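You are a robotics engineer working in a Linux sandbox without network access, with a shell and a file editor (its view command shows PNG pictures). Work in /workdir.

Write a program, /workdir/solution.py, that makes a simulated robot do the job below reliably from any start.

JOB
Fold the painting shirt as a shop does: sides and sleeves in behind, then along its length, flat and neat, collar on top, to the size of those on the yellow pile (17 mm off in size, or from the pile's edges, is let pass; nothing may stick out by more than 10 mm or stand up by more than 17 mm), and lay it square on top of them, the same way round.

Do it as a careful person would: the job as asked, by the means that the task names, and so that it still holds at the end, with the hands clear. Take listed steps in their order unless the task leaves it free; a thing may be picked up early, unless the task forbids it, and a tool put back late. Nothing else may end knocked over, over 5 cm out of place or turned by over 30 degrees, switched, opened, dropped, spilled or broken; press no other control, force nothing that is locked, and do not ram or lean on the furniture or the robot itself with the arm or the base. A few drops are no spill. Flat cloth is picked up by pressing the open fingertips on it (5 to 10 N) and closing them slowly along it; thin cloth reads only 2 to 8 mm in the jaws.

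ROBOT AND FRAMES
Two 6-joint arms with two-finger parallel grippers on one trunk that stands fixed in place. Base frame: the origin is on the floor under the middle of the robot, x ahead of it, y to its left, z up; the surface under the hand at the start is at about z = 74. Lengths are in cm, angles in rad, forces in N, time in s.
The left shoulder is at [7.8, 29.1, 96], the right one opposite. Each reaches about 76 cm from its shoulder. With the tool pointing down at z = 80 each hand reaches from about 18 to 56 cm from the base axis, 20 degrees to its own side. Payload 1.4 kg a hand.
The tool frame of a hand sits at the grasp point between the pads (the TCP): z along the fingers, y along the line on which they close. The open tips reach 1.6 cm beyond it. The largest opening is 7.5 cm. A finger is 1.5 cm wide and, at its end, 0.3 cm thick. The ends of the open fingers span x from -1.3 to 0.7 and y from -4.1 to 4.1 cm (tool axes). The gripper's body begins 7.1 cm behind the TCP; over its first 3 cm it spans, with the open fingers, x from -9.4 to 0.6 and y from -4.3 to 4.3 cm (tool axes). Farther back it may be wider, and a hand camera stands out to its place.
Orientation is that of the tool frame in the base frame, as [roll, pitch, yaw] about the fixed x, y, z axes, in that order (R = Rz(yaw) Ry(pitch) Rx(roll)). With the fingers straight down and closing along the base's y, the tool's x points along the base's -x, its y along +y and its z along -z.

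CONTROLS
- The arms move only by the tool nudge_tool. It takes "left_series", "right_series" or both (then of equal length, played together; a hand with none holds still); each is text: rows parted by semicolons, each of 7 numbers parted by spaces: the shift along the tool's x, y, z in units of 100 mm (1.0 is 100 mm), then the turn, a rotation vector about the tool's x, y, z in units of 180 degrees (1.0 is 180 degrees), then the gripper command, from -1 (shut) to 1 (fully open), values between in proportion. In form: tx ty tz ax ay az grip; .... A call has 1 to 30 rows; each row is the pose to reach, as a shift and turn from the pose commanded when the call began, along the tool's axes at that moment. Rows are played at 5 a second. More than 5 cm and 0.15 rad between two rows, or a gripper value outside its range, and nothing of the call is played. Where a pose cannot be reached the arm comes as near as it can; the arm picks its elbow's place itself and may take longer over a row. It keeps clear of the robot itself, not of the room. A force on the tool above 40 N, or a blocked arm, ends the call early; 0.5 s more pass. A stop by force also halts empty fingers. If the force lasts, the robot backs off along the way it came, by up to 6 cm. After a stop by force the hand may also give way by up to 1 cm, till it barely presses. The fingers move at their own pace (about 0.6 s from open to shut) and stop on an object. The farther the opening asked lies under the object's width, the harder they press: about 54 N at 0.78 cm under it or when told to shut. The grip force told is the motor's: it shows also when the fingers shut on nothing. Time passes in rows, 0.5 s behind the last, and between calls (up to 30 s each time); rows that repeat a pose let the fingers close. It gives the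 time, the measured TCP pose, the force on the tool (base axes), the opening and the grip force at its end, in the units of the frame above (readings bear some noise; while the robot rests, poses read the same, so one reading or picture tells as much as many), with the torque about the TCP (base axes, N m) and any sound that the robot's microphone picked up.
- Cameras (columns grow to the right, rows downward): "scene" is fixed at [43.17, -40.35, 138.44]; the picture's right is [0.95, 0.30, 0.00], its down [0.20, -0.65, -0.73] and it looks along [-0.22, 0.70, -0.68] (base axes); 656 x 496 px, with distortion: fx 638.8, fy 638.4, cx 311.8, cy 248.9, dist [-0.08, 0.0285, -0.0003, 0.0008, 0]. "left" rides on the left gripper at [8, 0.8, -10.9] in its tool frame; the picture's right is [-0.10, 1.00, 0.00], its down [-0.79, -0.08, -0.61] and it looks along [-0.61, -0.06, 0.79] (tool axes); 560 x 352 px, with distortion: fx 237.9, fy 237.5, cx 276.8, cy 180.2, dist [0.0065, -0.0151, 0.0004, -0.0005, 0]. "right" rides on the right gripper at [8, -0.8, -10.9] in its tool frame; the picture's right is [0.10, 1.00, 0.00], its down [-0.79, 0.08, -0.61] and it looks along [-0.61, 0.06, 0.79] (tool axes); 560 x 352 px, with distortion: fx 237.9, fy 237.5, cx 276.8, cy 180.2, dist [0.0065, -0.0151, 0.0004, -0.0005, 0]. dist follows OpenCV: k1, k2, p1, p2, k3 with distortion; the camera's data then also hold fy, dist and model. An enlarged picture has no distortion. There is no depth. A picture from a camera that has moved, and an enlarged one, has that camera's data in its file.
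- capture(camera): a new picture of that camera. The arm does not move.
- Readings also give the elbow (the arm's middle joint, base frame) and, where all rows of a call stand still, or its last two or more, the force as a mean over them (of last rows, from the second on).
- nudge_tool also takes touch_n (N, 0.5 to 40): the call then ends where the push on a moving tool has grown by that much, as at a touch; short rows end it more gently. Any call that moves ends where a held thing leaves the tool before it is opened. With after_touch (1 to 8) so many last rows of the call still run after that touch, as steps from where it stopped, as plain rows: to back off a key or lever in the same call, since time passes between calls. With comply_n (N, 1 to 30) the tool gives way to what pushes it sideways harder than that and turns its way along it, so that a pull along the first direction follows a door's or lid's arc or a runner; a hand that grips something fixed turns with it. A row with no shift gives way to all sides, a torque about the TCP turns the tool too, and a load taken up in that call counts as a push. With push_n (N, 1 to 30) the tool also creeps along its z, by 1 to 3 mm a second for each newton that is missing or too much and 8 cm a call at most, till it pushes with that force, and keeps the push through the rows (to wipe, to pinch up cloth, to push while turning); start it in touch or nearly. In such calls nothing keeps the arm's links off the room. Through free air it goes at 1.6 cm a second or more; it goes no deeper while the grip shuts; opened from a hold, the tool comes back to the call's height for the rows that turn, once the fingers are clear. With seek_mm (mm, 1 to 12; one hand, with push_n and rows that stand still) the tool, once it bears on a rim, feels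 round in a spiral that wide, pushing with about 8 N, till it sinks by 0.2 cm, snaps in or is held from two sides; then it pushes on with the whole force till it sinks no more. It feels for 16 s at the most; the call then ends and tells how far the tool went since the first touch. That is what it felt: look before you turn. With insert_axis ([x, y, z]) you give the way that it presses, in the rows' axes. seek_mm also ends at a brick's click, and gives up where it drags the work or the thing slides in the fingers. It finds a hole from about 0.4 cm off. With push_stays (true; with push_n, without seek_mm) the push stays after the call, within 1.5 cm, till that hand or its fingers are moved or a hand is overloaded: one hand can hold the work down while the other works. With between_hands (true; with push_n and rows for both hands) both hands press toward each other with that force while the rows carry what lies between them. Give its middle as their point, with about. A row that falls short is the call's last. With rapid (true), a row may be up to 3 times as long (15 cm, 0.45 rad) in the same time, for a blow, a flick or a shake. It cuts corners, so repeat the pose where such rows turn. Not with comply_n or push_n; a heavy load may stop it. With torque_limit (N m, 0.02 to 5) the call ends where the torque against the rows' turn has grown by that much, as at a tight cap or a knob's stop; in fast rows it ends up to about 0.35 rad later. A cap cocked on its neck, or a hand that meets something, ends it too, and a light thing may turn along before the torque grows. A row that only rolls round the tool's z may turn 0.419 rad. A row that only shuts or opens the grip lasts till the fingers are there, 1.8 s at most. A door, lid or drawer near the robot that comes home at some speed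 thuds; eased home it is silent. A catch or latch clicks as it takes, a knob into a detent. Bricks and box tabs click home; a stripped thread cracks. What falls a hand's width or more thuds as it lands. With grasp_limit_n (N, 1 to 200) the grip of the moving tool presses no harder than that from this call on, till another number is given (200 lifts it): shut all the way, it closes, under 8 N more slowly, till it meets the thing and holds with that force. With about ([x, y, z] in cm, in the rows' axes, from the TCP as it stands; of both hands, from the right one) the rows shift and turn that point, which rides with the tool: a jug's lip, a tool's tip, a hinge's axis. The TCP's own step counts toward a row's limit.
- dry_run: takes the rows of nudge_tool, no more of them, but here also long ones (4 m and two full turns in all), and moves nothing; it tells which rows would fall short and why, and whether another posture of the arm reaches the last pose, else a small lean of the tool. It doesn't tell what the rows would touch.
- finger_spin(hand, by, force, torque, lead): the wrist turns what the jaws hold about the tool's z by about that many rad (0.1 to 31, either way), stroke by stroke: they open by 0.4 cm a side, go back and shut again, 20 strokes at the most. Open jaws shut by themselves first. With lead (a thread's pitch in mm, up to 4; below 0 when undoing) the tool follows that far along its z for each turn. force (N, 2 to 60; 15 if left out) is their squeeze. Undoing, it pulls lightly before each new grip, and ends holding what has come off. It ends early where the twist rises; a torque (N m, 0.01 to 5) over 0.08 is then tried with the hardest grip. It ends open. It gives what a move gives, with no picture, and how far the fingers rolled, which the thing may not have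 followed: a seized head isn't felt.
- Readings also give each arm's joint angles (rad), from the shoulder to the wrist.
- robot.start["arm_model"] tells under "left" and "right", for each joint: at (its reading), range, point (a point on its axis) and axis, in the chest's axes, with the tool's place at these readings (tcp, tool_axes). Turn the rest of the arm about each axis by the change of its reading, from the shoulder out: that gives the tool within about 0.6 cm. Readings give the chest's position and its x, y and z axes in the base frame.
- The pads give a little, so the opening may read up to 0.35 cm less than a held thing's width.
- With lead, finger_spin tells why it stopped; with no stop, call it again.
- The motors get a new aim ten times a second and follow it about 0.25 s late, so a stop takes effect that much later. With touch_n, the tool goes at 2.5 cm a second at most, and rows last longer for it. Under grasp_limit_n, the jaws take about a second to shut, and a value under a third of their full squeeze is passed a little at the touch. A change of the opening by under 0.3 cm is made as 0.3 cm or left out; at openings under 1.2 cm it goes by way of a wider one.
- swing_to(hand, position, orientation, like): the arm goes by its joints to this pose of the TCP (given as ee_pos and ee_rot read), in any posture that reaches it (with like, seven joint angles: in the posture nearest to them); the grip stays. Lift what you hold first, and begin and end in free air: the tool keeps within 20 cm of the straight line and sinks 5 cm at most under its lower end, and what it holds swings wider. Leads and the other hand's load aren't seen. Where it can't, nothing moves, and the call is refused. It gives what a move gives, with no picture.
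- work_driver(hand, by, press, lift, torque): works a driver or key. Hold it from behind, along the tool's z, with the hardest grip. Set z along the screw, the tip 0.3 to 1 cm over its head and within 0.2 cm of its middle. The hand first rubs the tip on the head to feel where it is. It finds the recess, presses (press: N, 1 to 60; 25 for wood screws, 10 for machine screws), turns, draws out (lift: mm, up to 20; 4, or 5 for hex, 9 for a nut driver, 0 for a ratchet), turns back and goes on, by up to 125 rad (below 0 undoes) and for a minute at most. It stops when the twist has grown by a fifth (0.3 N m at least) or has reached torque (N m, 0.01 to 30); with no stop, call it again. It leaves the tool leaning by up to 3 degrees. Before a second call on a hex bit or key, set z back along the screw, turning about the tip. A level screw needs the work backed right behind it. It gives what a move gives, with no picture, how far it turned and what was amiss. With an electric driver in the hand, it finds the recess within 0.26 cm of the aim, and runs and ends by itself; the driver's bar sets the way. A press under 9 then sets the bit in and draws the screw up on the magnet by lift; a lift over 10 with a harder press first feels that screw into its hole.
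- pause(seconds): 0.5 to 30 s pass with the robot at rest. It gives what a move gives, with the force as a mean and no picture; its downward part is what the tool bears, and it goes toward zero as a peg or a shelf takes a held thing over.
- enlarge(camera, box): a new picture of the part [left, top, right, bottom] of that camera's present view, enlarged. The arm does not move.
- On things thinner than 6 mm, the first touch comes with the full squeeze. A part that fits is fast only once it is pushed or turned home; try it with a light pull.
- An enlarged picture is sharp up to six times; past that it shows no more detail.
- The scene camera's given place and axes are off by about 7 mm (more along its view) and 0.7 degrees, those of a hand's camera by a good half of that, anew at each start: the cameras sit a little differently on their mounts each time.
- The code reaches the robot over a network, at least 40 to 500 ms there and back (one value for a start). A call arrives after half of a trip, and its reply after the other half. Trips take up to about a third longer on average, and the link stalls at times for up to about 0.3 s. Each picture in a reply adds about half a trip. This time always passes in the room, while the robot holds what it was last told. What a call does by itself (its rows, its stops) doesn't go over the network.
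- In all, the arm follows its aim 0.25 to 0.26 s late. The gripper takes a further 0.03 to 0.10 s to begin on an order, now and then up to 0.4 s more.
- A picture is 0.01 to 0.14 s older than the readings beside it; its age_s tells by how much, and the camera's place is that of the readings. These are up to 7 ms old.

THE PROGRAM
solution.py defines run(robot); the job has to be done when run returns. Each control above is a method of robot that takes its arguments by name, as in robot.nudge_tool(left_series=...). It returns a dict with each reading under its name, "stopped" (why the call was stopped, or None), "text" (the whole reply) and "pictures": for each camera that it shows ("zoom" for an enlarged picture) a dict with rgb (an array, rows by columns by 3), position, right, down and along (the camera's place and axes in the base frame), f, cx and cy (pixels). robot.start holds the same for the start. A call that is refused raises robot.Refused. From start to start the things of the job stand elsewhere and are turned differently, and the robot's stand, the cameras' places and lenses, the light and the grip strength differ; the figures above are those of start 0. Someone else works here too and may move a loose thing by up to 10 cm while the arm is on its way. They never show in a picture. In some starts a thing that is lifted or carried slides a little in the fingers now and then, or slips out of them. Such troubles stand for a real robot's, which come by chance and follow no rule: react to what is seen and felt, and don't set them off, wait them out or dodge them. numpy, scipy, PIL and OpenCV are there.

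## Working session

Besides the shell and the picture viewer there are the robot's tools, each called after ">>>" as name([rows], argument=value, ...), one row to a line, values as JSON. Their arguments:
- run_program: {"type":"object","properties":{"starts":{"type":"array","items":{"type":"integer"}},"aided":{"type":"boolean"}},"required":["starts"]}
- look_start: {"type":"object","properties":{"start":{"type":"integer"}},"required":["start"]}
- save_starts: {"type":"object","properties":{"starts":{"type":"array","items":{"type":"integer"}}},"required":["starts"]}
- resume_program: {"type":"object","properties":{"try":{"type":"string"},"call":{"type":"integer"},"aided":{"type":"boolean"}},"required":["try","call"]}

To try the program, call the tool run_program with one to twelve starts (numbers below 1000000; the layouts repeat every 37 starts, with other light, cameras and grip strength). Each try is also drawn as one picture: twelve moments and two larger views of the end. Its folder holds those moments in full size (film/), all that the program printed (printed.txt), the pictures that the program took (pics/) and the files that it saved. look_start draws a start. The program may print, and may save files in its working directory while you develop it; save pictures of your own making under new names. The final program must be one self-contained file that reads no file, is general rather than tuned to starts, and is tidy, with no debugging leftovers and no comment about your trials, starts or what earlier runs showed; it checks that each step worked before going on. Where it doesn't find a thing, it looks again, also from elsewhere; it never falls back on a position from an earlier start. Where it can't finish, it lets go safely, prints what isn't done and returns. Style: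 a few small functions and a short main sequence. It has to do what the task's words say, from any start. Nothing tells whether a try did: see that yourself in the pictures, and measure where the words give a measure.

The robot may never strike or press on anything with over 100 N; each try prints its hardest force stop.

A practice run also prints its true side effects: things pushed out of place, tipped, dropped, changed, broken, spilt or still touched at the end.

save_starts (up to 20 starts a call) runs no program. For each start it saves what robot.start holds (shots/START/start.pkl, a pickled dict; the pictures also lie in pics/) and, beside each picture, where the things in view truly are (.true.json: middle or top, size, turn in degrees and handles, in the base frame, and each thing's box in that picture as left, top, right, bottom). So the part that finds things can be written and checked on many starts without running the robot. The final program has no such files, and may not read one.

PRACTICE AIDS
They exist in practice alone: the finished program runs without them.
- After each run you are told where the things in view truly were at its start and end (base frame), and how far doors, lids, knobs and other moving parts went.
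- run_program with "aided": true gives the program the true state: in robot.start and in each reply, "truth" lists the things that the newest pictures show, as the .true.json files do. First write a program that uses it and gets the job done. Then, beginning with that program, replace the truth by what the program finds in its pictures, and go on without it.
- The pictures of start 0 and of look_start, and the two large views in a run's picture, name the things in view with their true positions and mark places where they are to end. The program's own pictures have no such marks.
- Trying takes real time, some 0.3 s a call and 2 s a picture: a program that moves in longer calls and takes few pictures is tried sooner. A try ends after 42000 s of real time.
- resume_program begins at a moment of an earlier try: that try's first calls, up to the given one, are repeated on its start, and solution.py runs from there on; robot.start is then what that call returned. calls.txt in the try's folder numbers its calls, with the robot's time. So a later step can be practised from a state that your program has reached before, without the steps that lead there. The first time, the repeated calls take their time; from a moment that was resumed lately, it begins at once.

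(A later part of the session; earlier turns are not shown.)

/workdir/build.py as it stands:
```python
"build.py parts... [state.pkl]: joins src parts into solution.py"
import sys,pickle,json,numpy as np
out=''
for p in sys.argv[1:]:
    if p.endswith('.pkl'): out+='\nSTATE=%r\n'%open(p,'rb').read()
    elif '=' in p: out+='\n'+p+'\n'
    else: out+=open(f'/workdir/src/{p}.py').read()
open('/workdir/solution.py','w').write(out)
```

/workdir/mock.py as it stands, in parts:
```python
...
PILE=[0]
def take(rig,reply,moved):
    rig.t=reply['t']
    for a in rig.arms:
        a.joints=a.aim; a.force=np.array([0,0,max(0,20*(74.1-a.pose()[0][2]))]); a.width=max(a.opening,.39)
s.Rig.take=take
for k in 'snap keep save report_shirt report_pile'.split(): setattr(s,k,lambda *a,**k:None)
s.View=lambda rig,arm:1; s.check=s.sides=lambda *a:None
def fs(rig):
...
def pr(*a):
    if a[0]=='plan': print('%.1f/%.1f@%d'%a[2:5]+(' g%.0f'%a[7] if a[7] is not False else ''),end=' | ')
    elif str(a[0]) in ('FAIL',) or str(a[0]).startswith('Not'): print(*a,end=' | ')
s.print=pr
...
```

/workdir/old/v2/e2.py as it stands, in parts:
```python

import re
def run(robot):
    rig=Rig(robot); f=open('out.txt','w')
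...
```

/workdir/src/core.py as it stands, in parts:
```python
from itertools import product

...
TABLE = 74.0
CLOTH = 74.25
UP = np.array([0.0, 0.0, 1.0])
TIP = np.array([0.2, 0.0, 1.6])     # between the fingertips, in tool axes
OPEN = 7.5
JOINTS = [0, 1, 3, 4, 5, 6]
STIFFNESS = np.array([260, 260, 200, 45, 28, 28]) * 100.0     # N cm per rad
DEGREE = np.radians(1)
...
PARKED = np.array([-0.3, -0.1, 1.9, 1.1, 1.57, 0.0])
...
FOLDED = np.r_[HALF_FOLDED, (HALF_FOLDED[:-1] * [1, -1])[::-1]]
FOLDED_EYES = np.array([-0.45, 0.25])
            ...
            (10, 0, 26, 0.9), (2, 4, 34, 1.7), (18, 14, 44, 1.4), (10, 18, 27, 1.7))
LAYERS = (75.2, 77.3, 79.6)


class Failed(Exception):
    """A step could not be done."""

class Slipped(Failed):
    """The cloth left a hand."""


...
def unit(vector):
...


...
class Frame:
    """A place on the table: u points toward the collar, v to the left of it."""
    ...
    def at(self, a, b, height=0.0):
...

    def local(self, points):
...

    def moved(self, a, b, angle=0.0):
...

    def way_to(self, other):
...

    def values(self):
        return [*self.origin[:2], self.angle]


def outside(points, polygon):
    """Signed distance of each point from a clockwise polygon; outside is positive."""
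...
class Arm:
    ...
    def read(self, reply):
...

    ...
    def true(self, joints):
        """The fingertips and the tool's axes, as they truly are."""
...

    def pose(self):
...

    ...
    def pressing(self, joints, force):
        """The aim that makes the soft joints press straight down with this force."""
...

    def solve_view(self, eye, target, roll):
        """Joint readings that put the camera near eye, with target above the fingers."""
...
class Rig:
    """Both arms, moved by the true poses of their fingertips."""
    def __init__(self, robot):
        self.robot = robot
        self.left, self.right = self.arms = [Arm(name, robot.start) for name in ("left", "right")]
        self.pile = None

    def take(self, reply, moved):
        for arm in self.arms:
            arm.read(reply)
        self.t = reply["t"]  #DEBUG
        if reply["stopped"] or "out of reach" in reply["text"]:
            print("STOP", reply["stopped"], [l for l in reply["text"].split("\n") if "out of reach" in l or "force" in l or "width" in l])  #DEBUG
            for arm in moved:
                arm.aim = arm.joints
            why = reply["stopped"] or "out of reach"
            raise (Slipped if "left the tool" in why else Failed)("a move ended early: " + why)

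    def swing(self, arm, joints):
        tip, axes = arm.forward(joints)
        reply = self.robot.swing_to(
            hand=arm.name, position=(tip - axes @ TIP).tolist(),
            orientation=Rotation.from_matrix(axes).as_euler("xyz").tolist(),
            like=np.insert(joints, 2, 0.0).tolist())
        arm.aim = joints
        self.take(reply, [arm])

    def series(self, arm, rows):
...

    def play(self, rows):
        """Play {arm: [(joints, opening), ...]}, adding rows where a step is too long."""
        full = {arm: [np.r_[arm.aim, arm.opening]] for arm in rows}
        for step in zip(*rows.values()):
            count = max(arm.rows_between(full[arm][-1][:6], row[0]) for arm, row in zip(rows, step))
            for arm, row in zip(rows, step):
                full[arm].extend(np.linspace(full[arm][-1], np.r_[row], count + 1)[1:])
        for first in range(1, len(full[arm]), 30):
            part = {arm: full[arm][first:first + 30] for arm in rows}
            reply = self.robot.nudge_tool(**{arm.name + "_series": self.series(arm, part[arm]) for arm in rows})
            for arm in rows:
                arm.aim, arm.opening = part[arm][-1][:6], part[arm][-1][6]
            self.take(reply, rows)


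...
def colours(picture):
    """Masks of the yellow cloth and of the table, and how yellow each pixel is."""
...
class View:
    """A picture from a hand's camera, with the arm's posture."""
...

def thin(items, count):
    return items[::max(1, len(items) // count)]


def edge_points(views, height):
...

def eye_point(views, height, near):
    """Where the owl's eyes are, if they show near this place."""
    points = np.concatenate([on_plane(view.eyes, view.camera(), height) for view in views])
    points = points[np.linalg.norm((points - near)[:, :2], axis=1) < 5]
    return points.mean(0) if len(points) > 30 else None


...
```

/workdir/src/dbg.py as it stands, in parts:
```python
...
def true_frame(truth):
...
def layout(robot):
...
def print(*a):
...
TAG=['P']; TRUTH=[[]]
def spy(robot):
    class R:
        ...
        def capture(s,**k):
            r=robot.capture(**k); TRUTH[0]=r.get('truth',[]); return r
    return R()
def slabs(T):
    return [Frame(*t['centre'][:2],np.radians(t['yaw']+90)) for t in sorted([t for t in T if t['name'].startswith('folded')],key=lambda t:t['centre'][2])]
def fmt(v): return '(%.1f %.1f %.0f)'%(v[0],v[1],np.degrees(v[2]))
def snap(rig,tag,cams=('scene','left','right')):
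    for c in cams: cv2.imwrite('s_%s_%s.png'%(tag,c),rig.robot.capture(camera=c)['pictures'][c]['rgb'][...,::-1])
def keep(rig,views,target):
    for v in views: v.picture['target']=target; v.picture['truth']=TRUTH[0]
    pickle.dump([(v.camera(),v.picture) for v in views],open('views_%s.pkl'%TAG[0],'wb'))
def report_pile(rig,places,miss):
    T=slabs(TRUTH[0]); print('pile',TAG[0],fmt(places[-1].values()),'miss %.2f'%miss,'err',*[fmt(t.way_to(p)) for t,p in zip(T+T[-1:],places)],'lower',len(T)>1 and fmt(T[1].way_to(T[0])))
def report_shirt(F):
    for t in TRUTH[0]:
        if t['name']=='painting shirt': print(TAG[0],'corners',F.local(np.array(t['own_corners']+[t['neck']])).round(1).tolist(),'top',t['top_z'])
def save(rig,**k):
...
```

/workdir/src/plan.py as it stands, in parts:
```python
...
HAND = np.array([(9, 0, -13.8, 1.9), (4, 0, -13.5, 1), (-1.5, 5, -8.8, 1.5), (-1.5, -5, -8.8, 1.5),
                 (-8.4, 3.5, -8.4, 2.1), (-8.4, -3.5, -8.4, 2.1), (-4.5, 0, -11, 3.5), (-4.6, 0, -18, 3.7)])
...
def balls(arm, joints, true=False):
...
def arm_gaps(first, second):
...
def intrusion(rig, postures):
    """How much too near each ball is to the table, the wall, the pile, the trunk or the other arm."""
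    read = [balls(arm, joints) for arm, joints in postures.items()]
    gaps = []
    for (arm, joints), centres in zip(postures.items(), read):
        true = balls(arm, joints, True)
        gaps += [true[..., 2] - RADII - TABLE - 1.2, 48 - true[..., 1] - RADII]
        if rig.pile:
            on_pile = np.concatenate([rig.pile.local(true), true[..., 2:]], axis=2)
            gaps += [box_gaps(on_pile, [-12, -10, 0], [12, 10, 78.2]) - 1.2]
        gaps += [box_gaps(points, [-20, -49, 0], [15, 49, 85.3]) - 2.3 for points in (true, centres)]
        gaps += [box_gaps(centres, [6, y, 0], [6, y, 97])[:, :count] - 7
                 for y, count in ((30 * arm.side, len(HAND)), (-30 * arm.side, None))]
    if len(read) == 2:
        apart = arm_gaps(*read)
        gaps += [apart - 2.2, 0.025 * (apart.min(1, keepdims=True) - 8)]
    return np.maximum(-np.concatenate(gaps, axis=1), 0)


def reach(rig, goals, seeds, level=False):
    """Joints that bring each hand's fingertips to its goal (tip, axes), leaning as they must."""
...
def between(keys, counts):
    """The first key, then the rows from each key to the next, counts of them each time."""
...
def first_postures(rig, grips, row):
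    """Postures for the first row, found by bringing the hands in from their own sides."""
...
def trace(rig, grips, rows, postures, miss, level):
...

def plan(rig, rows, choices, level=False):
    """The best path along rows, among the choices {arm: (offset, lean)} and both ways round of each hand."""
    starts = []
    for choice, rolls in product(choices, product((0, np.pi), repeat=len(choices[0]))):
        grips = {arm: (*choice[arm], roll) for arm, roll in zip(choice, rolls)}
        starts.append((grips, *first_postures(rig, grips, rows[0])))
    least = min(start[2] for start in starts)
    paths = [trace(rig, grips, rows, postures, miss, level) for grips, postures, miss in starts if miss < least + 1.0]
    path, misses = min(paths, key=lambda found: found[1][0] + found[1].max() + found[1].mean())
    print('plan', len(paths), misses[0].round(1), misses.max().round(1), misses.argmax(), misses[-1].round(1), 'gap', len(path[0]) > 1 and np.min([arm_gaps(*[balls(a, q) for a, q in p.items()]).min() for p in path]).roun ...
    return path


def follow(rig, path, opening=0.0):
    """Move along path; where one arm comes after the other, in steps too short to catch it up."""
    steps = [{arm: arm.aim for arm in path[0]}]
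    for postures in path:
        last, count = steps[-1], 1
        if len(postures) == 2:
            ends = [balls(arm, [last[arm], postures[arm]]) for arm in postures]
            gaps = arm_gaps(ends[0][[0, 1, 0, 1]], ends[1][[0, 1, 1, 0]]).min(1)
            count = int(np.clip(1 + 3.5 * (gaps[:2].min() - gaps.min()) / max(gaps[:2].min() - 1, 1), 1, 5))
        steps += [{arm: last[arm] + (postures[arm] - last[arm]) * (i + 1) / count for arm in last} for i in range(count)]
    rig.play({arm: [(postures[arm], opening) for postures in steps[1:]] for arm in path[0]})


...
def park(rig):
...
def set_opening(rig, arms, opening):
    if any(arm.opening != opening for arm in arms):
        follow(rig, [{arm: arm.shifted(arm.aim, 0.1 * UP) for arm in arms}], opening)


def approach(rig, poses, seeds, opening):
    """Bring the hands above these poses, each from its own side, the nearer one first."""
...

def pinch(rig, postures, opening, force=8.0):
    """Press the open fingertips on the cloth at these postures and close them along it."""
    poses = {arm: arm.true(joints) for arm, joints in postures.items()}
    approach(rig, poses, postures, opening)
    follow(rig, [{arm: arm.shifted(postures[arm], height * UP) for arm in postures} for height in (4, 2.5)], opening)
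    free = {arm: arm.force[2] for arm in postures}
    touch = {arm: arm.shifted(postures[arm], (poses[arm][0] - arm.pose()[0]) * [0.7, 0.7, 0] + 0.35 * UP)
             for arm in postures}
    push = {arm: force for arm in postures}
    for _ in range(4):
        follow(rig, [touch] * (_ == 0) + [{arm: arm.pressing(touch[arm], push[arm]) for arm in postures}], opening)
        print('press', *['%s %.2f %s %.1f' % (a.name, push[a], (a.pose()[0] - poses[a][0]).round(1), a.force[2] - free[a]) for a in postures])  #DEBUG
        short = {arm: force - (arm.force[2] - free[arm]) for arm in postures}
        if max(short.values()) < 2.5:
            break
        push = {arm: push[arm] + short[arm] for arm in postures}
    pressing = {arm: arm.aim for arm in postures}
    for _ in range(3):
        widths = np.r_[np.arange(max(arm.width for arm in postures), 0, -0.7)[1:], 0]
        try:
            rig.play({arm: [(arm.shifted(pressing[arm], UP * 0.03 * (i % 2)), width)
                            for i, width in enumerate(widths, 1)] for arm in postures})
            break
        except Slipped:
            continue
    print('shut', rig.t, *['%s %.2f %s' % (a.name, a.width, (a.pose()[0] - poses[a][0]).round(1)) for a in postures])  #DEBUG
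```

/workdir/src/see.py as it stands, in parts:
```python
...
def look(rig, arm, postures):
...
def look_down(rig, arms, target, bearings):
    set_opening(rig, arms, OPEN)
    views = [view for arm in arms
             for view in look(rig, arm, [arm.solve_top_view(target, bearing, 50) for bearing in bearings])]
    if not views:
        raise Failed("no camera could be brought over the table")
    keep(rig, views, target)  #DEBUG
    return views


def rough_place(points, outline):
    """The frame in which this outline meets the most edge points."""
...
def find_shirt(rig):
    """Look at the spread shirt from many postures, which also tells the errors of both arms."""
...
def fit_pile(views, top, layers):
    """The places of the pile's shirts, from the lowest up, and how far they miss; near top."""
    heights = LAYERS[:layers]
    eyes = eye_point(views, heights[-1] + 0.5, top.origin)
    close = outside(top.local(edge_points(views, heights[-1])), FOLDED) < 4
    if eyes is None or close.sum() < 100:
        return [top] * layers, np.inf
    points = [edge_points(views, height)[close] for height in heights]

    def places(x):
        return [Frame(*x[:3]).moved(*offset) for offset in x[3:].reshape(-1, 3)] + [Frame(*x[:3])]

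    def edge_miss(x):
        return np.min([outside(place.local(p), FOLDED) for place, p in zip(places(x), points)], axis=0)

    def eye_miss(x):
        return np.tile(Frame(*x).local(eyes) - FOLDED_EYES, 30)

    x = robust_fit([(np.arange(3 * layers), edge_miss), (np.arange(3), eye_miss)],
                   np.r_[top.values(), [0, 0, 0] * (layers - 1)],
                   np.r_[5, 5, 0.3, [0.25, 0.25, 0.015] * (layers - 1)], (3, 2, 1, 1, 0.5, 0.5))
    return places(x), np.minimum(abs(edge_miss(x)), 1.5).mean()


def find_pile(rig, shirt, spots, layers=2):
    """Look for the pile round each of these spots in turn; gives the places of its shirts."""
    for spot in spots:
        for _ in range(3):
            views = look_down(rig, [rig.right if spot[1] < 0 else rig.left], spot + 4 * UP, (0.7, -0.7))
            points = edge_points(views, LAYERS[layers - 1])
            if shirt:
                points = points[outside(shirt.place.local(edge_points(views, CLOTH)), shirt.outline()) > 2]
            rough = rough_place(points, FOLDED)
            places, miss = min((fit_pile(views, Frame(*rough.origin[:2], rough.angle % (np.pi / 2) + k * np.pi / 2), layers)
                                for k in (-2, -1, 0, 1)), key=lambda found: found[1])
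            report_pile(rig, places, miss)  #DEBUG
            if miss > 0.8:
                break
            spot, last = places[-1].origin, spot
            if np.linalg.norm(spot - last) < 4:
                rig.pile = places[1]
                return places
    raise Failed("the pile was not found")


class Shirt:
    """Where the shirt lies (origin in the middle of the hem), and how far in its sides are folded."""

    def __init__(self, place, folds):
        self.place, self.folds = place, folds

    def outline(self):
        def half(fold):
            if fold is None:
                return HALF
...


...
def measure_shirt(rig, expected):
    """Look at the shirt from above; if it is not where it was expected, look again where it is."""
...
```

```bash
cd /workdir && export OMP_NUM_THREADS=1 && mkdir -p old/v3 && cp src/*.py old/v3/ && python - <<'E'
def sub(p,a,b):
    t=open(p).read(); assert t.count(a)==1,(p,a,t.count(a)); open(p,'w').write(t.replace(a,b))
def cut(p,a,z,b):
    t=open(p).read(); i=t.index(a); j=t.index(z,i) if z else len(t); open(p,'w').write(t[:i]+b+t[j:])
c='src/core.py'
sub(c,'from itertools import product','import re\nfrom itertools import product')
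cut(c,'class Slipped','# -----','')
sub(c,'OPEN = 7.5\n','OPEN = 7.5\nEMPTY = 0.1     # shut jaws that read less than this hold nothing\n')
sub(c,'        self.pile = None\n','        self.pile = self.scene = None\n')
cut(c,'    def take(self','    def swing','''    def take(self, reply, moved):
        """Note the readings; gives why the move ended early, if it did."""
        for arm in self.arms:
            arm.read(reply)
        self.t = reply["t"]  #DEBUG
        why = reply["stopped"] or ("out of reach" if "out of reach" in reply["text"] else None)
        if why:
            print("STOP", why[:90], [(a.width, a.force.tolist()) for a in moved])  #DEBUG
            for arm in moved:
                arm.aim = arm.joints
        return why

''')
sub(c,'''        self.take(reply, [arm])
''','''        if self.take(reply, [arm]):
            raise Failed("the %s arm was stopped on its way" % arm.name)
''')
sub(c,'''    def play(self, rows):''','''    def play(self, rows, false_alarms=4):''')
sub(c,'''            self.take(reply, rows)
''','''            why = self.take(reply, rows)
            if why and false_alarms and "left the tool" in why and min(arm.width for arm in rows) > EMPTY:
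                done = first + int(re.search(r"row (\\d+)|$", why)[1] or len(part[arm])) - 1
                return self.play({arm: [(row[:6], row[6]) for row in full[arm][done:]] for arm in rows}, false_alarms - 1)
            if why:
                raise Failed("a move ended early: " + why)
''')
sub(c,'''def thin(items''','''def scene_masks(rig):
    return colours(rig.robot.capture(camera="scene")["pictures"]["scene"])[:2]


def disturbed(rig):
    """Whether the fixed camera shows cloth and table to have changed places since the last look."""
    (cloth, table), (cloth_now, table_now) = rig.scene, scene_masks(rig)
    print('changed', [ndi.binary_erosion(m, iterations=2).sum() for m in (cloth & table_now, table & cloth_now)])  #DEBUG
    return ndi.binary_erosion(cloth & table_now | table & cloth_now, iterations=2).sum() > 300


def thin(items''')
p='src/plan.py'
sub(p,'''[:, :count] - 7
                 for y, count in ((30 * arm.side, len(HAND)), (-30 * arm.side, None))]''','''[:, :count] - radius
                 for y, count, radius in ((30 * arm.side, len(HAND), 7), (-30 * arm.side, None, 9.5))]''')
cut(p,'def plan(','def follow','''def holds(rig, row, choices):
    """(grips, postures, miss) for each choice {arm: (offset, lean)} and both ways round of each hand."""
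    every = [{arm: (*choice[arm], roll) for arm, roll in zip(choice, rolls)}
             for choice in choices for rolls in product((0, np.pi), repeat=len(choice))]
    return sorted(((grips, *first_postures(rig, grips, row)) for grips in every), key=lambda hold: hold[2])


def plan(rig, rows, choices, level=False):
    """The best path of postures along rows, among the choices of hold."""
    starts = holds(rig, rows[0], choices)
    paths = [trace(rig, grips, rows, postures, miss, level) for grips, postures, miss in starts if miss < starts[0][2] + 1]
    path, misses = min(paths, key=lambda found: found[1][0] + found[1].max() + found[1].mean())
    print('plan', len(paths), misses[0].round(1), misses.max().round(1), misses.argmax(), misses[-1].round(1), 'gap', len(path[0]) > 1 and np.min([arm_gaps(*[balls(a, q) for a, q in p.items()]).min() for p in path]).round(1))  #DEBUG
    if misses.max() > 6:
        raise Failed("the hands do not reach")
    return path


def shifted(postures, shift):
    return {arm: arm.shifted(joints, shift) for arm, joints in postures.items()}


''')
sub(p,"[{arm: arm.shifted(arm.aim, 0.1 * UP) for arm in arms}], opening)","[{arm: arm.aim for arm in arms}], opening)")
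cut(p,'def pinch(',None,'''def press(rig, touch, force, free, opening):
    """Press the open fingertips down from the postures in which they touch, until they bear this force."""
    push, rows = dict.fromkeys(touch, force), [touch]
    for _ in range(4):
        follow(rig, rows + [{arm: arm.pressing(touch[arm], push[arm]) for arm in touch}], opening)
        print('press', *['%s %.2f %.1f %.1f' % (a.name, push[a], a.pose()[0][2] - TABLE, a.force[2] - free[a]) for a in touch])  #DEBUG
        short = {arm: force - (arm.force[2] - free[arm]) for arm in touch}
        if max(short.values()) < 2.5:
            break
        push, rows = {arm: push[arm] + short[arm] for arm in touch}, []


def pinch(rig, postures, opening, force, thickness):
    """Press the open fingertips on the cloth and close them along it, until they hold this much."""
    poses = {arm: arm.true(joints) for arm, joints in postures.items()}
    approach(rig, poses, postures, opening)
    follow(rig, [shifted(postures, height * UP) for height in (4, 2.5)], opening)
    if disturbed(rig):
        raise Failed("something was moved")
    free = {arm: arm.force[2] for arm in postures}
    touch = {arm: arm.shifted(postures[arm], (poses[arm][0] - arm.pose()[0]) * [0.7, 0.7, 0] + 0.35 * UP)
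             for arm in postures}
    widths = np.r_[np.arange(opening, 0, -0.7)[1:], 0]
    for harder in (0, 2, 4):
        press(rig, touch, force + harder, free, opening)
        try:
            rig.play({arm: [(arm.shifted(arm.aim, UP * 0.03 * (i % 2)), width) for i, width in enumerate(widths, 1)]
                      for arm in touch})
        except Failed:
            continue
        print('shut', rig.t, *['%s %.2f %s' % (a.name, a.width, (a.pose()[0] - poses[a][0]).round(1)) for a in postures])  #DEBUG
        touch = {arm: joints for arm, joints in touch.items() if arm.width < thickness}
        if not touch:
            break
    check_hold(rig)


def check_hold(rig):
    if min(arm.width for arm in rig.arms) < EMPTY:
        raise Failed("a hand holds no cloth")


def withdraw(rig):
    """Open the hands where they are, lift them clear and park them."""
    arms = [arm for arm in rig.arms if abs(arm.aim - PARKED).max() > 0.05]
    for lift in (0, 5, 7) if arms else ():
        aims = {arm: arm.aim for arm in arms}
        goals = {arm: (arm.true(arm.aim)[0] + lift * UP, arm.true(arm.aim)[1]) for arm in arms}
        try:
            follow(rig, [reach(rig, goals, aims)[0] if lift else aims], max(3, *(arm.opening for arm in arms)))
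        except (Failed, rig.robot.Refused):
            continue
    park(rig)


def attempt(rig, step, *arguments):
    """Do a step and park the hands; if it fails, let go first. Tells whether it went through."""
    try:
        step(rig, *arguments)
    except (Failed, rig.robot.Refused) as error:
        print("Drawing back:", error)
        withdraw(rig)
        return False
    park(rig)
    return True
''')
p='src/see.py'
sub(p,'''    keep(rig, views, target)  #DEBUG
''','''    keep(rig, views, target)  #DEBUG
    rig.scene = scene_masks(rig)
''')
sub(p,'''"""The places of the pile's shirts, from the lowest up, and how far they miss; near top."""''','''"""The place of the pile's top shirt, near top, and how far the outline misses."""''')
sub(p,"return [top] * layers, np.inf","return top, np.inf")
sub(p,"return places(x), np.minimum","return Frame(*x[:3]), np.minimum")
cut(p,'def find_pile','class Shirt','''def nearer_arm(rig, point):
    return rig.left if point[1] > 0 else rig.right


def find_pile(rig, shirt):
    """Look for the pile where it is expected, then round the table. With no shirt, that lies on it."""
    layers = 2 if shirt else 3
    for spot in ([rig.pile.origin] if rig.pile else []) + list(PILE_SEARCH):
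        for _ in range(3):
            views = look_down(rig, [nearer_arm(rig, spot)], spot + 4 * UP, (0.7, -0.7))
            points = edge_points(views, LAYERS[layers - 1])
            if shirt:
                points = points[outside(shirt.place.local(edge_points(views, CLOTH)), shirt.outline()) > 2]
            x, y, angle = rough_place(points, FOLDED).values()
            angles = angle % (np.pi / 2) + np.arange(-2, 2) * np.pi / 2
            if not shirt:
                angles = [max(angles, key=lambda angle: np.cos(angle - rig.pile.angle))]
            pile, miss = min((fit_pile(views, Frame(x, y, angle), layers) for angle in angles), key=lambda fit: fit[1])
            report_pile(rig, pile, miss)  #DEBUG
            if miss > 0.9:
                break
            spot, last = pile.origin, spot
            if np.linalg.norm(spot - last) < 4:
                rig.pile = pile
                return views
    raise Failed("the pile was not found")


''')
sub('src/core.py','LAYERS = (75.2, 77.3, 79.6)\n','LAYERS = (75.2, 77.3, 79.6)\nPILE_SEARCH = np.array([(38, -40, TABLE), (52, -25, TABLE), (40, 35, TABLE)])\n')
E
cat > src/job.py <<'E'


# ----------------------------------------------------------------- folding

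def crease_line(place, side, crease):
    """The line that lies so far from the shirt's middle at its hem and at its shoulder."""
    return place.moved(0, side * crease[0], side * (crease[1] - crease[0]) / 42)


def side_holds(rig):
    return [{rig.left: (a, 0), rig.right: (b, 0)} for a, b in ((39.8, 2.8), (2.8, 39.8))]


def first_side(rig, shirt):
    """The side away from the pile, unless the hands reach the other one much better."""
    def effort(side):
        line = crease_line(shirt.place, side, V['c1'])
        return holds(rig, [*line.origin, line.angle, 0], side_holds(rig))[0][2] + 1.5 * (side * rig.pile.origin[1] > 0)
    return min((1, -1), key=effort)


def work_place(place, side):
    """Where the first fold lays the shirt down, so that both hands reach it well afterwards."""
    middle, angle = place.at(21.5, 0), np.clip(place.angle, 0.17, 0.26)
    x = max(middle[0] - 4, min(middle[0], 43))
    goal = Frame(x, 9 - 2 * side + 0.8 * (x - 43), angle).moved(-21.5, 0)
    drag = min(side * (goal.at(a, 0) - place.at(a, 0))[1] for a in (0, 43))
    return Frame(goal.origin[0], goal.origin[1] + side * max(0, -drag), angle)


def carry(rig, path):
    """Carry the pinched cloth along the path; if it leaves a hand, lay it back the way it came."""
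    try:
        follow(rig, path[1:])
        print('held', [(a.width, (a.pose()[0] - a.true(a.aim)[0]).round(1).tolist()) for a in rig.arms])  #DEBUG
        check_hold(rig)
    except Failed:
        reached = np.argmin([sum(np.linalg.norm(postures[arm] - arm.joints) for arm in postures) for postures in path])
        follow(rig, path[max(reached, 1):0:-1])
        raise


def tuck_side(rig, start, end, side):
    """Lift the shirt by a crease, so that the side hangs down, and lay it over that side."""
    drag = V['drag']
    keys = np.array([[*line.at(0, -side * inward, height), line.angle, -side * tilt] for line, inward, height, tilt in (
        (start, 0, 0, 0), (start, 2, 5, 0), (start, 11, 16, 0), (end, 16, 18, 0), (end, 15.5, 14.5, 0),
        (end, 4, 3.3, 0.14), (end, -drag, 1.2, 0.2), (end, -drag - 2, 4, 0.2), (end, -drag - 2, 10, 0.1))])
    rows = between(keys, [2, 4, 2 + int(np.linalg.norm(keys[3, :3] - keys[2, :3]) / 4), 1, 6, 3, 2, 2])
    path = plan(rig, rows, side_holds(rig))
    pinch(rig, path[0], 4, 8, 0.15)
    carry(rig, path[:-4])
    follow(rig, path[-5:], 2.5)


def fold_side(rig, shirt, side, crease):
    for _ in range(3):
        goal = shirt.place if shirt.folds else work_place(shirt.place, side)
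        if attempt(rig, tuck_side, crease_line(shirt.place, side, crease), crease_line(goal, side, crease), side):
            return measure_shirt(rig, Shirt(goal.moved(0, side * 4.5), {**shirt.folds, side: np.array(crease)}))
        shirt = measure_shirt(rig, shirt)
        find_pile(rig, shirt)
    raise Failed("a side could not be folded in")


def drape_path(rig, shirt):
    """From across the narrow shirt's middle, up until it hangs double, and back down over the pile."""
    left, right = shirt.folds[1], shirt.folds[-1]
    crease = shirt.place.moved(V['a'], (left.mean() - right.mean()) / 2, (np.diff(left) - np.diff(right))[0] / 86)
    half = V['half']
    pile, end = rig.pile.moved(0, V['left']), V['end']
    keys = np.array([[*place.at(a, 0, height), place.angle - np.pi / 2, tilt] for place, a, height, tilt in (
        (crease, 0, 0, 0), (crease, 0.8, 4, 0), (crease, 6, 22, 0), (crease, 6, V['lift'], 0), (pile, V['far'], V['lift'], 0),
        (pile, V['far'] - .5, V['down'], 0), (pile, end + 6, 9.7, 0.2), (pile, end, 6.2, 0.4), (pile, end - 1, 9.2, 0.4),
        (pile, end, 14.2, 0.2))])
    path = plan(rig, between(keys, [2, 5, 2, 9, 3, 6, 3, 2, 2]), [{rig.left: (-half, 0.9), rig.right: (half, -0.6)}])
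    for postures in path[1:]:
        across = unit(rig.left.true(postures[rig.left])[0] - rig.right.true(postures[rig.right])[0])
        postures.update({arm: arm.shifted(postures[arm], V['taut'] * arm.side * across) for arm in rig.arms})
    return path[:19], path[18:30], path[30:]


def drape(rig, shirt):
    """Fold the shirt along its length by lifting it, and lay it on the pile, the collar first."""
    lift, lay, finish = drape_path(rig, shirt)
    pinch(rig, lift[0], V['w'], V['F'], 0.45)
    carry(rig, lift)
    snap(rig, 'hang', ('scene',))  #DEBUG
    expected = rig.pile.at(*FOLDED_EYES)
    eyes = eye_point([View(rig, rig.right)], LAYERS[1] + 0.5, expected, 13)
    print('pile eyes', eyes is not None and (rig.pile.local(eyes) - FOLDED_EYES).round(1))  #DEBUG
    if eyes is not None and np.linalg.norm((eyes - expected)[:2]) > 1.8:
        rig.pile = rig.pile.moved(*rig.pile.local(eyes) - FOLDED_EYES)
        lift, lay, finish = drape_path(rig, shirt)
    follow(rig, lay)
    print('held', [(a.width, (a.pose()[0] - a.true(a.aim)[0]).round(1).tolist()) for a in rig.arms])  #DEBUG
    view = View(rig, rig.right)
    keep(rig, [view], expected, 'L')  #DEBUG
    follow(rig, finish[:1])
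    keep(rig, [View(rig, rig.right)], expected, 'M')  #DEBUG
    follow(rig, finish, V['open'])


def fold_onto_pile(rig, shirt):
    for _ in range(3):
        slide_pile(rig, shirt, within_reach(rig.pile), 2.9)
        TAG[0] = 'N'; save(rig, shirt=(shirt.place.values(), shirt.folds)); TAG[0] = 'C'  #DEBUG
        if attempt(rig, drape, shirt):
            return
        shirt = measure_shirt(rig, shirt)
        find_pile(rig, shirt)
    raise Failed("the shirt could not be laid on the pile")


def pat(rig, spots):
    """Press the folded shirt flat with the open fingertips, spot by spot."""
    arm = nearer_arm(rig, rig.pile.origin)
    path = plan(rig, np.array([[*rig.pile.at(a, b, 5), rig.pile.angle, 0] for a, b in spots]), [{arm: (0, 0)}], level=True)
    approach(rig, {arm: arm.true(path[0][arm])}, path[0], 5)
    rows = []
    for touch in path:
        above, near, down = shifted(touch, 5.5 * UP), shifted(touch, 1.5 * UP), {arm: arm.pressing(touch[arm], V['pc'])}
        rows += [above, above, near, touch, down, down, near, above, above]
    follow(rig, rows + [shifted(path[-1], 11 * UP)], 5)


def stroke(rig, start, shift, yaw, height, force):
    """Lay the open fingertips lightly on the folded shirt and draw it along."""
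    arm = nearer_arm(rig, rig.pile.origin)
    rows = [[*rig.pile.at(*point, height), rig.pile.angle + yaw, 0] for point in np.linspace(start, np.add(start, shift), 4)]
    path = plan(rig, np.array(rows), [{arm: (0, 0)}], level=True)
    approach(rig, {arm: arm.true(path[0][arm])}, path[0], OPEN)
    follow(rig, [shifted(path[0], up * UP) for up in (5, 2)] + [{arm: arm.pressing(path[0][arm], force)}], OPEN)
    p0, f0 = arm.pose()[0], arm.force[2]  #DEBUG
    follow(rig, [{arm: arm.pressing(postures[arm], force)} for postures in path[1:]], OPEN)
    print('stroke', shift, (rig.pile.local(arm.pose()[0]) - rig.pile.local(p0)).round(1), (p0[2] - TABLE).round(1), (arm.pose()[0][2] - TABLE).round(1), f0, arm.force[2])  #DEBUG
    follow(rig, [shifted(path[-1], up * UP) for up in (2, 5, 9)], OPEN)


# ---------------------------------------------------------------- the pile

def within_reach(pile):
    """A place to which the pile can be slid sideways, and where both hands reach it."""
    x, y = pile.origin[:2]
    if y > np.clip(8 - x, -29, -23) and pile.angle > -5 * DEGREE:
        return pile
    way = max(-25 - y, 3)
    wanted = np.clip(1.5 * DEGREE * (x - 30) - 0.3 * pile.angle + 5 * DEGREE, 0, 25 * DEGREE)
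    swing = np.clip(wanted - pile.angle, -2.2 * DEGREE * way, 2.2 * DEGREE * way)
    x -= way * np.tan(pile.angle + swing / 2)
    return Frame(np.clip(36, x - 0.25 * way, x + 0.6 * way), y + way, pile.angle + swing)


def push_pile(rig, goal):
    """Push the pile's lowest shirt to goal with the open fingers, along an arc."""
    now, arm = rig.pile, nearer_arm(rig, rig.pile.origin)
    way = goal.origin - now.origin
    length = np.linalg.norm(way)
    swing = np.clip(goal.angle - now.angle, -2.7 * DEGREE * length, 2.7 * DEGREE * length)
    sides = [now.moved(0, 0, swing / 2 + face * np.pi / 2).local(goal.origin) for face in range(4)]
    face = np.argmin([outward for outward, _ in sides])
    edge = 10.0 if face % 2 else 12.0
    aside = np.clip(edge * sides[face][1] / sides[face][0], -4.5, 4.5)

    def row(share, gap, height):
        middle = now.origin + share * way + share * (1 - share) * swing / 2 * np.cross(way, UP)
        place = Frame(*middle[:2], now.angle + share * swing + face * np.pi / 2)
        return [*place.at(edge + gap, aside, height), place.angle, 0]

    rows = [row(0, 3.5, 9), row(0, 3.5, 4), row(0, 3.5, 1.1), row(0, 1.5, 1.1),
            *[row(share, 0, 1) for share in np.linspace(0, 1, 2 + int(length / 1.2))],
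            row(1, 0, 1), row(1, 3, 1), row(1, 4, 6), row(1, 4, 14)]
    rig.pile = None
    try:
        path = plan(rig, np.array(rows), [{arm: (0, -0.25)}])
        approach(rig, {arm: arm.true(path[0][arm])}, path[0], OPEN)
        follow(rig, path[:2], OPEN)
        if disturbed(rig):
            raise Failed("something was moved")
        for first in range(2, len(path), 3):
            sag = (arm.true(arm.aim)[0] - arm.pose()[0]) * UP
            follow(rig, [shifted(postures, sag) for postures in path[first:first + 3]], OPEN)
    finally:
        rig.pile = goal


def slide_pile(rig, shirt, goal, tolerance):
    """Push the pile and look where it has got to, until it is near enough to goal."""
    for _ in range(4):
        if np.linalg.norm(goal.origin - rig.pile.origin) < tolerance:
            return
        print('push to', fmt(goal.values()))  #DEBUG
        attempt(rig, push_pile, goal)
        find_pile(rig, shirt)
    raise Failed("the pile could not be slid to its place")
E
python - <<'E'
t=open('/workdir/src/dbg.py').read()
t=t.replace("def keep(rig,views,target):","def keep(rig,views,target,tag=None):").replace("'views_%s.pkl'%TAG[0]","'views_%s.pkl'%(tag or TAG[0])")
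i=t.index('def report_pile'); j=t.index('def report_shirt')
t=t[:i]+'''def report_pile(rig,p,miss):
    T=slabs(TRUTH[0]); print('pile',TAG[0],fmt(p.values()),'miss %.2f'%miss,'err',T and fmt(T[-1].way_to(p)),'lower',len(T)>1 and fmt(T[1].way_to(T[0])))
'''+t[j:]
t=t.replace("r=robot.capture(**k); TRUTH[0]=r.get('truth',[]); return r","r=robot.capture(**k)\n            if k['camera']!='scene': TRUTH[0]=r.get('truth',[])\n            return r")
open('/workdir/src/dbg.py','w').write(t)
E
sed -i 's/^def eye_point(views, height, near):/def eye_point(views, height, near, within=5):/; s/\[:, :2\], axis=1) < 5\]/[:, :2], axis=1) < within]/' src/core.py
cat > src/e1.py <<'E'
V={}
BASE=dict(c1=(10,9.4),c2=(8.9,8.3),drag=2.5,a=21.5,half=4.2,end=-8.8,lift=27.5,far=11,down=25.5,taut=.7,w=7.3,pc=5,F=10,left=.5,open=3,sh=5.3,sf=0)
A=dict(c1=(10.6,9.3),c2=(9.6,8.1)); B=dict(half=4.8); C=dict(far=9,down=24); S=dict(sh=4.9,sf=2); T=dict(sh=6)
VAR={4:{},20:S,22:T,23:{},31:A,32:{**A,**S},34:{**A,**T},6:B,8:{**B,**S},9:C,14:{**C,**S},3:{**B,**T}}
def check(rig,tag):
    TAG[0]=tag; look_down(rig,[rig.right],rig.pile.at(0,0,5),(.7,-.7)); report_shirt(slabs(TRUTH[0])[1])
def run(robot):
    robot=spy(robot); rig=Rig(robot); V.update(BASE); V.update(VAR.get(layout(robot),{})); print(VAR.get(layout(robot))); t=time.time()
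    try:
        TAG[0]='P'; shirt=Shirt(find_shirt(rig),{}); print('shirt err',fmt(true_frame(robot.start['truth']).way_to(shirt.place)))
        find_pile(rig,shirt); home=rig.pile; save(rig)
        side=first_side(rig,shirt)
        TAG[0]='A'; shirt=fold_side(rig,shirt,side,V['c1']); report_shirt(shirt.place)
        TAG[0]='B'; shirt=fold_side(rig,shirt,-side,V['c2']); report_shirt(shirt.place)
        TAG[0]='N'; fold_onto_pile(rig,shirt); check(rig,'C'); save(rig)
        attempt(rig,pat,[(5,4.8),(5,-4.8),(0,-4.8),(0,4.8),(-5,4.8),(-5,-4.8),(-9.7,-4.8),(-9.7,4.8)]); check(rig,'E')
        attempt(rig,stroke,(4,3),(0,1.5),np.pi/2,V['sh'],V['sf']); check(rig,'S')
        attempt(rig,stroke,(-3,0),(1.5,0),0,V['sh'],V['sf']); check(rig,'T')
        attempt(rig,stroke,(-7,0),(-1.5,0),0,V['sh'],V['sf']); check(rig,'U')
        TAG[0]='D'; slide_pile(rig,None,home,2.9)
    except (Failed,robot.Refused) as e: print('FAIL',e)
    print('real',time.time()-t)
E
python - <<'E'
t=open('/workdir/mock.py').read()
i=t.index('s.View=lambda'); j=t.index('def pr(')
t=t[:i]+'''s.View=lambda rig,arm:1; s.check=s.sides=s.eye_point=s.scene_masks=s.disturbed=lambda *a:None
def fs(rig):
    S=s.true_frame(rig.robot.start['truth']); s.park(rig); m=S.at(23,0)
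    for a in rig.arms: s.look(rig,a,[a.solve_view(m+[-b,o*a.side,u],m,r) for b,o,u,r in s.OUTLOOKS])
    return S
def fp(rig,shirt):
    s.look_down(rig,[rig.right],PILE[0].origin+4*s.UP,(.7,-.7)); rig.pile=PILE[0]
def ms(rig,e): s.look_down(rig,rig.arms,e.place.at(22,0),(e.place.angle+1.57,)); return e
pp=s.push_pile
def push(rig,goal): pp(rig,goal); PILE[0]=goal
s.find_shirt=fs; s.find_pile=fp; s.measure_shirt=ms; s.push_pile=push
'''+t[j:]
t=t.replace("max(a.opening,.39)","max(a.opening,.6)").replace("in ('FAIL',)","in ('FAIL','Drawing back:','push to','travel via')")
open('/workdir/mock.py','w').write(t)
E
python build.py core plan see job dbg e1 && (python mock.py 4 20 22 23 31 32 > m1.txt & python mock.py 34 6 8 9 14 3 > m2.txt; wait); cat m1.txt m2.txt | sed 's/0.0\/0.0@[0-9]* | //g' | cut -c1-230
```

```text
 4 travel via left [-0.06  0.59  1.35  1.16  1.14  1.7 ] [-0.45 -0.01  1.85  1.18  0.85  1.4 ] | travel via left [-0.06  0.59  1.35  1.16  1.14  1.7 ] [-0.43  0.52  2.08  0.48  0.61  1.7 ] | 1.4/1.9@6 g4 | 1.4/1.6@23 g3 | 0.6/1.4@
 20 travel via left [-0.65 -0.43  2.2   1.34  0.81  1.4 ] [-0.54  0.22  2.53  0.41  0.61  1.7 ] | 1.4/1.7@6 g3 | 0.9/1.2@23 g4 | push to (36.0 -25.0 16) | 0.6/0.9@18 g5 | push to (37.2 -36.4 0) | 
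 22 1.2/1.4@22 g3 | 1.0/1.5@9 g5 | push to (36.0 -25.0 8) | 0.6/0.7@18 g5 | push to (33.8 -40.2 -25) | 
 23 1.0/1.4@22 g4 | 1.0/1.4@9 g5 | push to (35.9 -25.0 9) | 0.6/0.7@18 g5 | push to (32.0 -32.1 -2) | 
 31 1.5/1.7@21 g3 | 1.0/1.4@9 g5 | push to (36.0 -25.0 17) | 0.6/0.9@18 g5 | push to (38.7 -32.0 3) | 
 32 1.0/1.4@22 g4 | 0.9/1.4@9 g5 | push to (36.0 -25.0 15) | 0.6/0.9@18 g5 | push to (33.8 -45.1 -29) | 
 34 1.5/1.5@0 g4 | 0.8/1.4@9 g5 | push to (36.0 -25.0 9) | 0.6/0.7@18 g5 | push to (35.5 -37.1 -18) | 
 6 1.8/1.8@0 g2 | 1.1/1.6@9 g4 | push to (39.9 -25.0 23) | 0.4/1.3@18 g6 | push to (45.1 -38.5 -7) | 
 8 0.4/1.2@23 g5 | 0.9/1.3@9 g5 | push to (36.0 -25.0 11) | 0.4/0.8@18 g6 | push to (34.8 -45.0 -33) | 
 9 1.8/1.8@0 g2 | 1.1/1.7@9 g4 | push to (36.0 -25.0 10) | 0.6/0.7@18 g5 | push to (34.4 -32.6 6) | 
 14 1.2/1.4@22 g3 | 1.0/1.4@9 g5 | push to (42.8 -25.0 17) | 0.0/0.1@26 | 0.6/1.2@18 g5 | push to (46.2 -45.2 -27) | 
 3 1.3/1.5@6 g4 | 1.0/1.4@9 g5 | push to (36.0 -25.0 21) | 0.9/1.0@18 g4 | push to (37.2 -46.2 -18) | 
```

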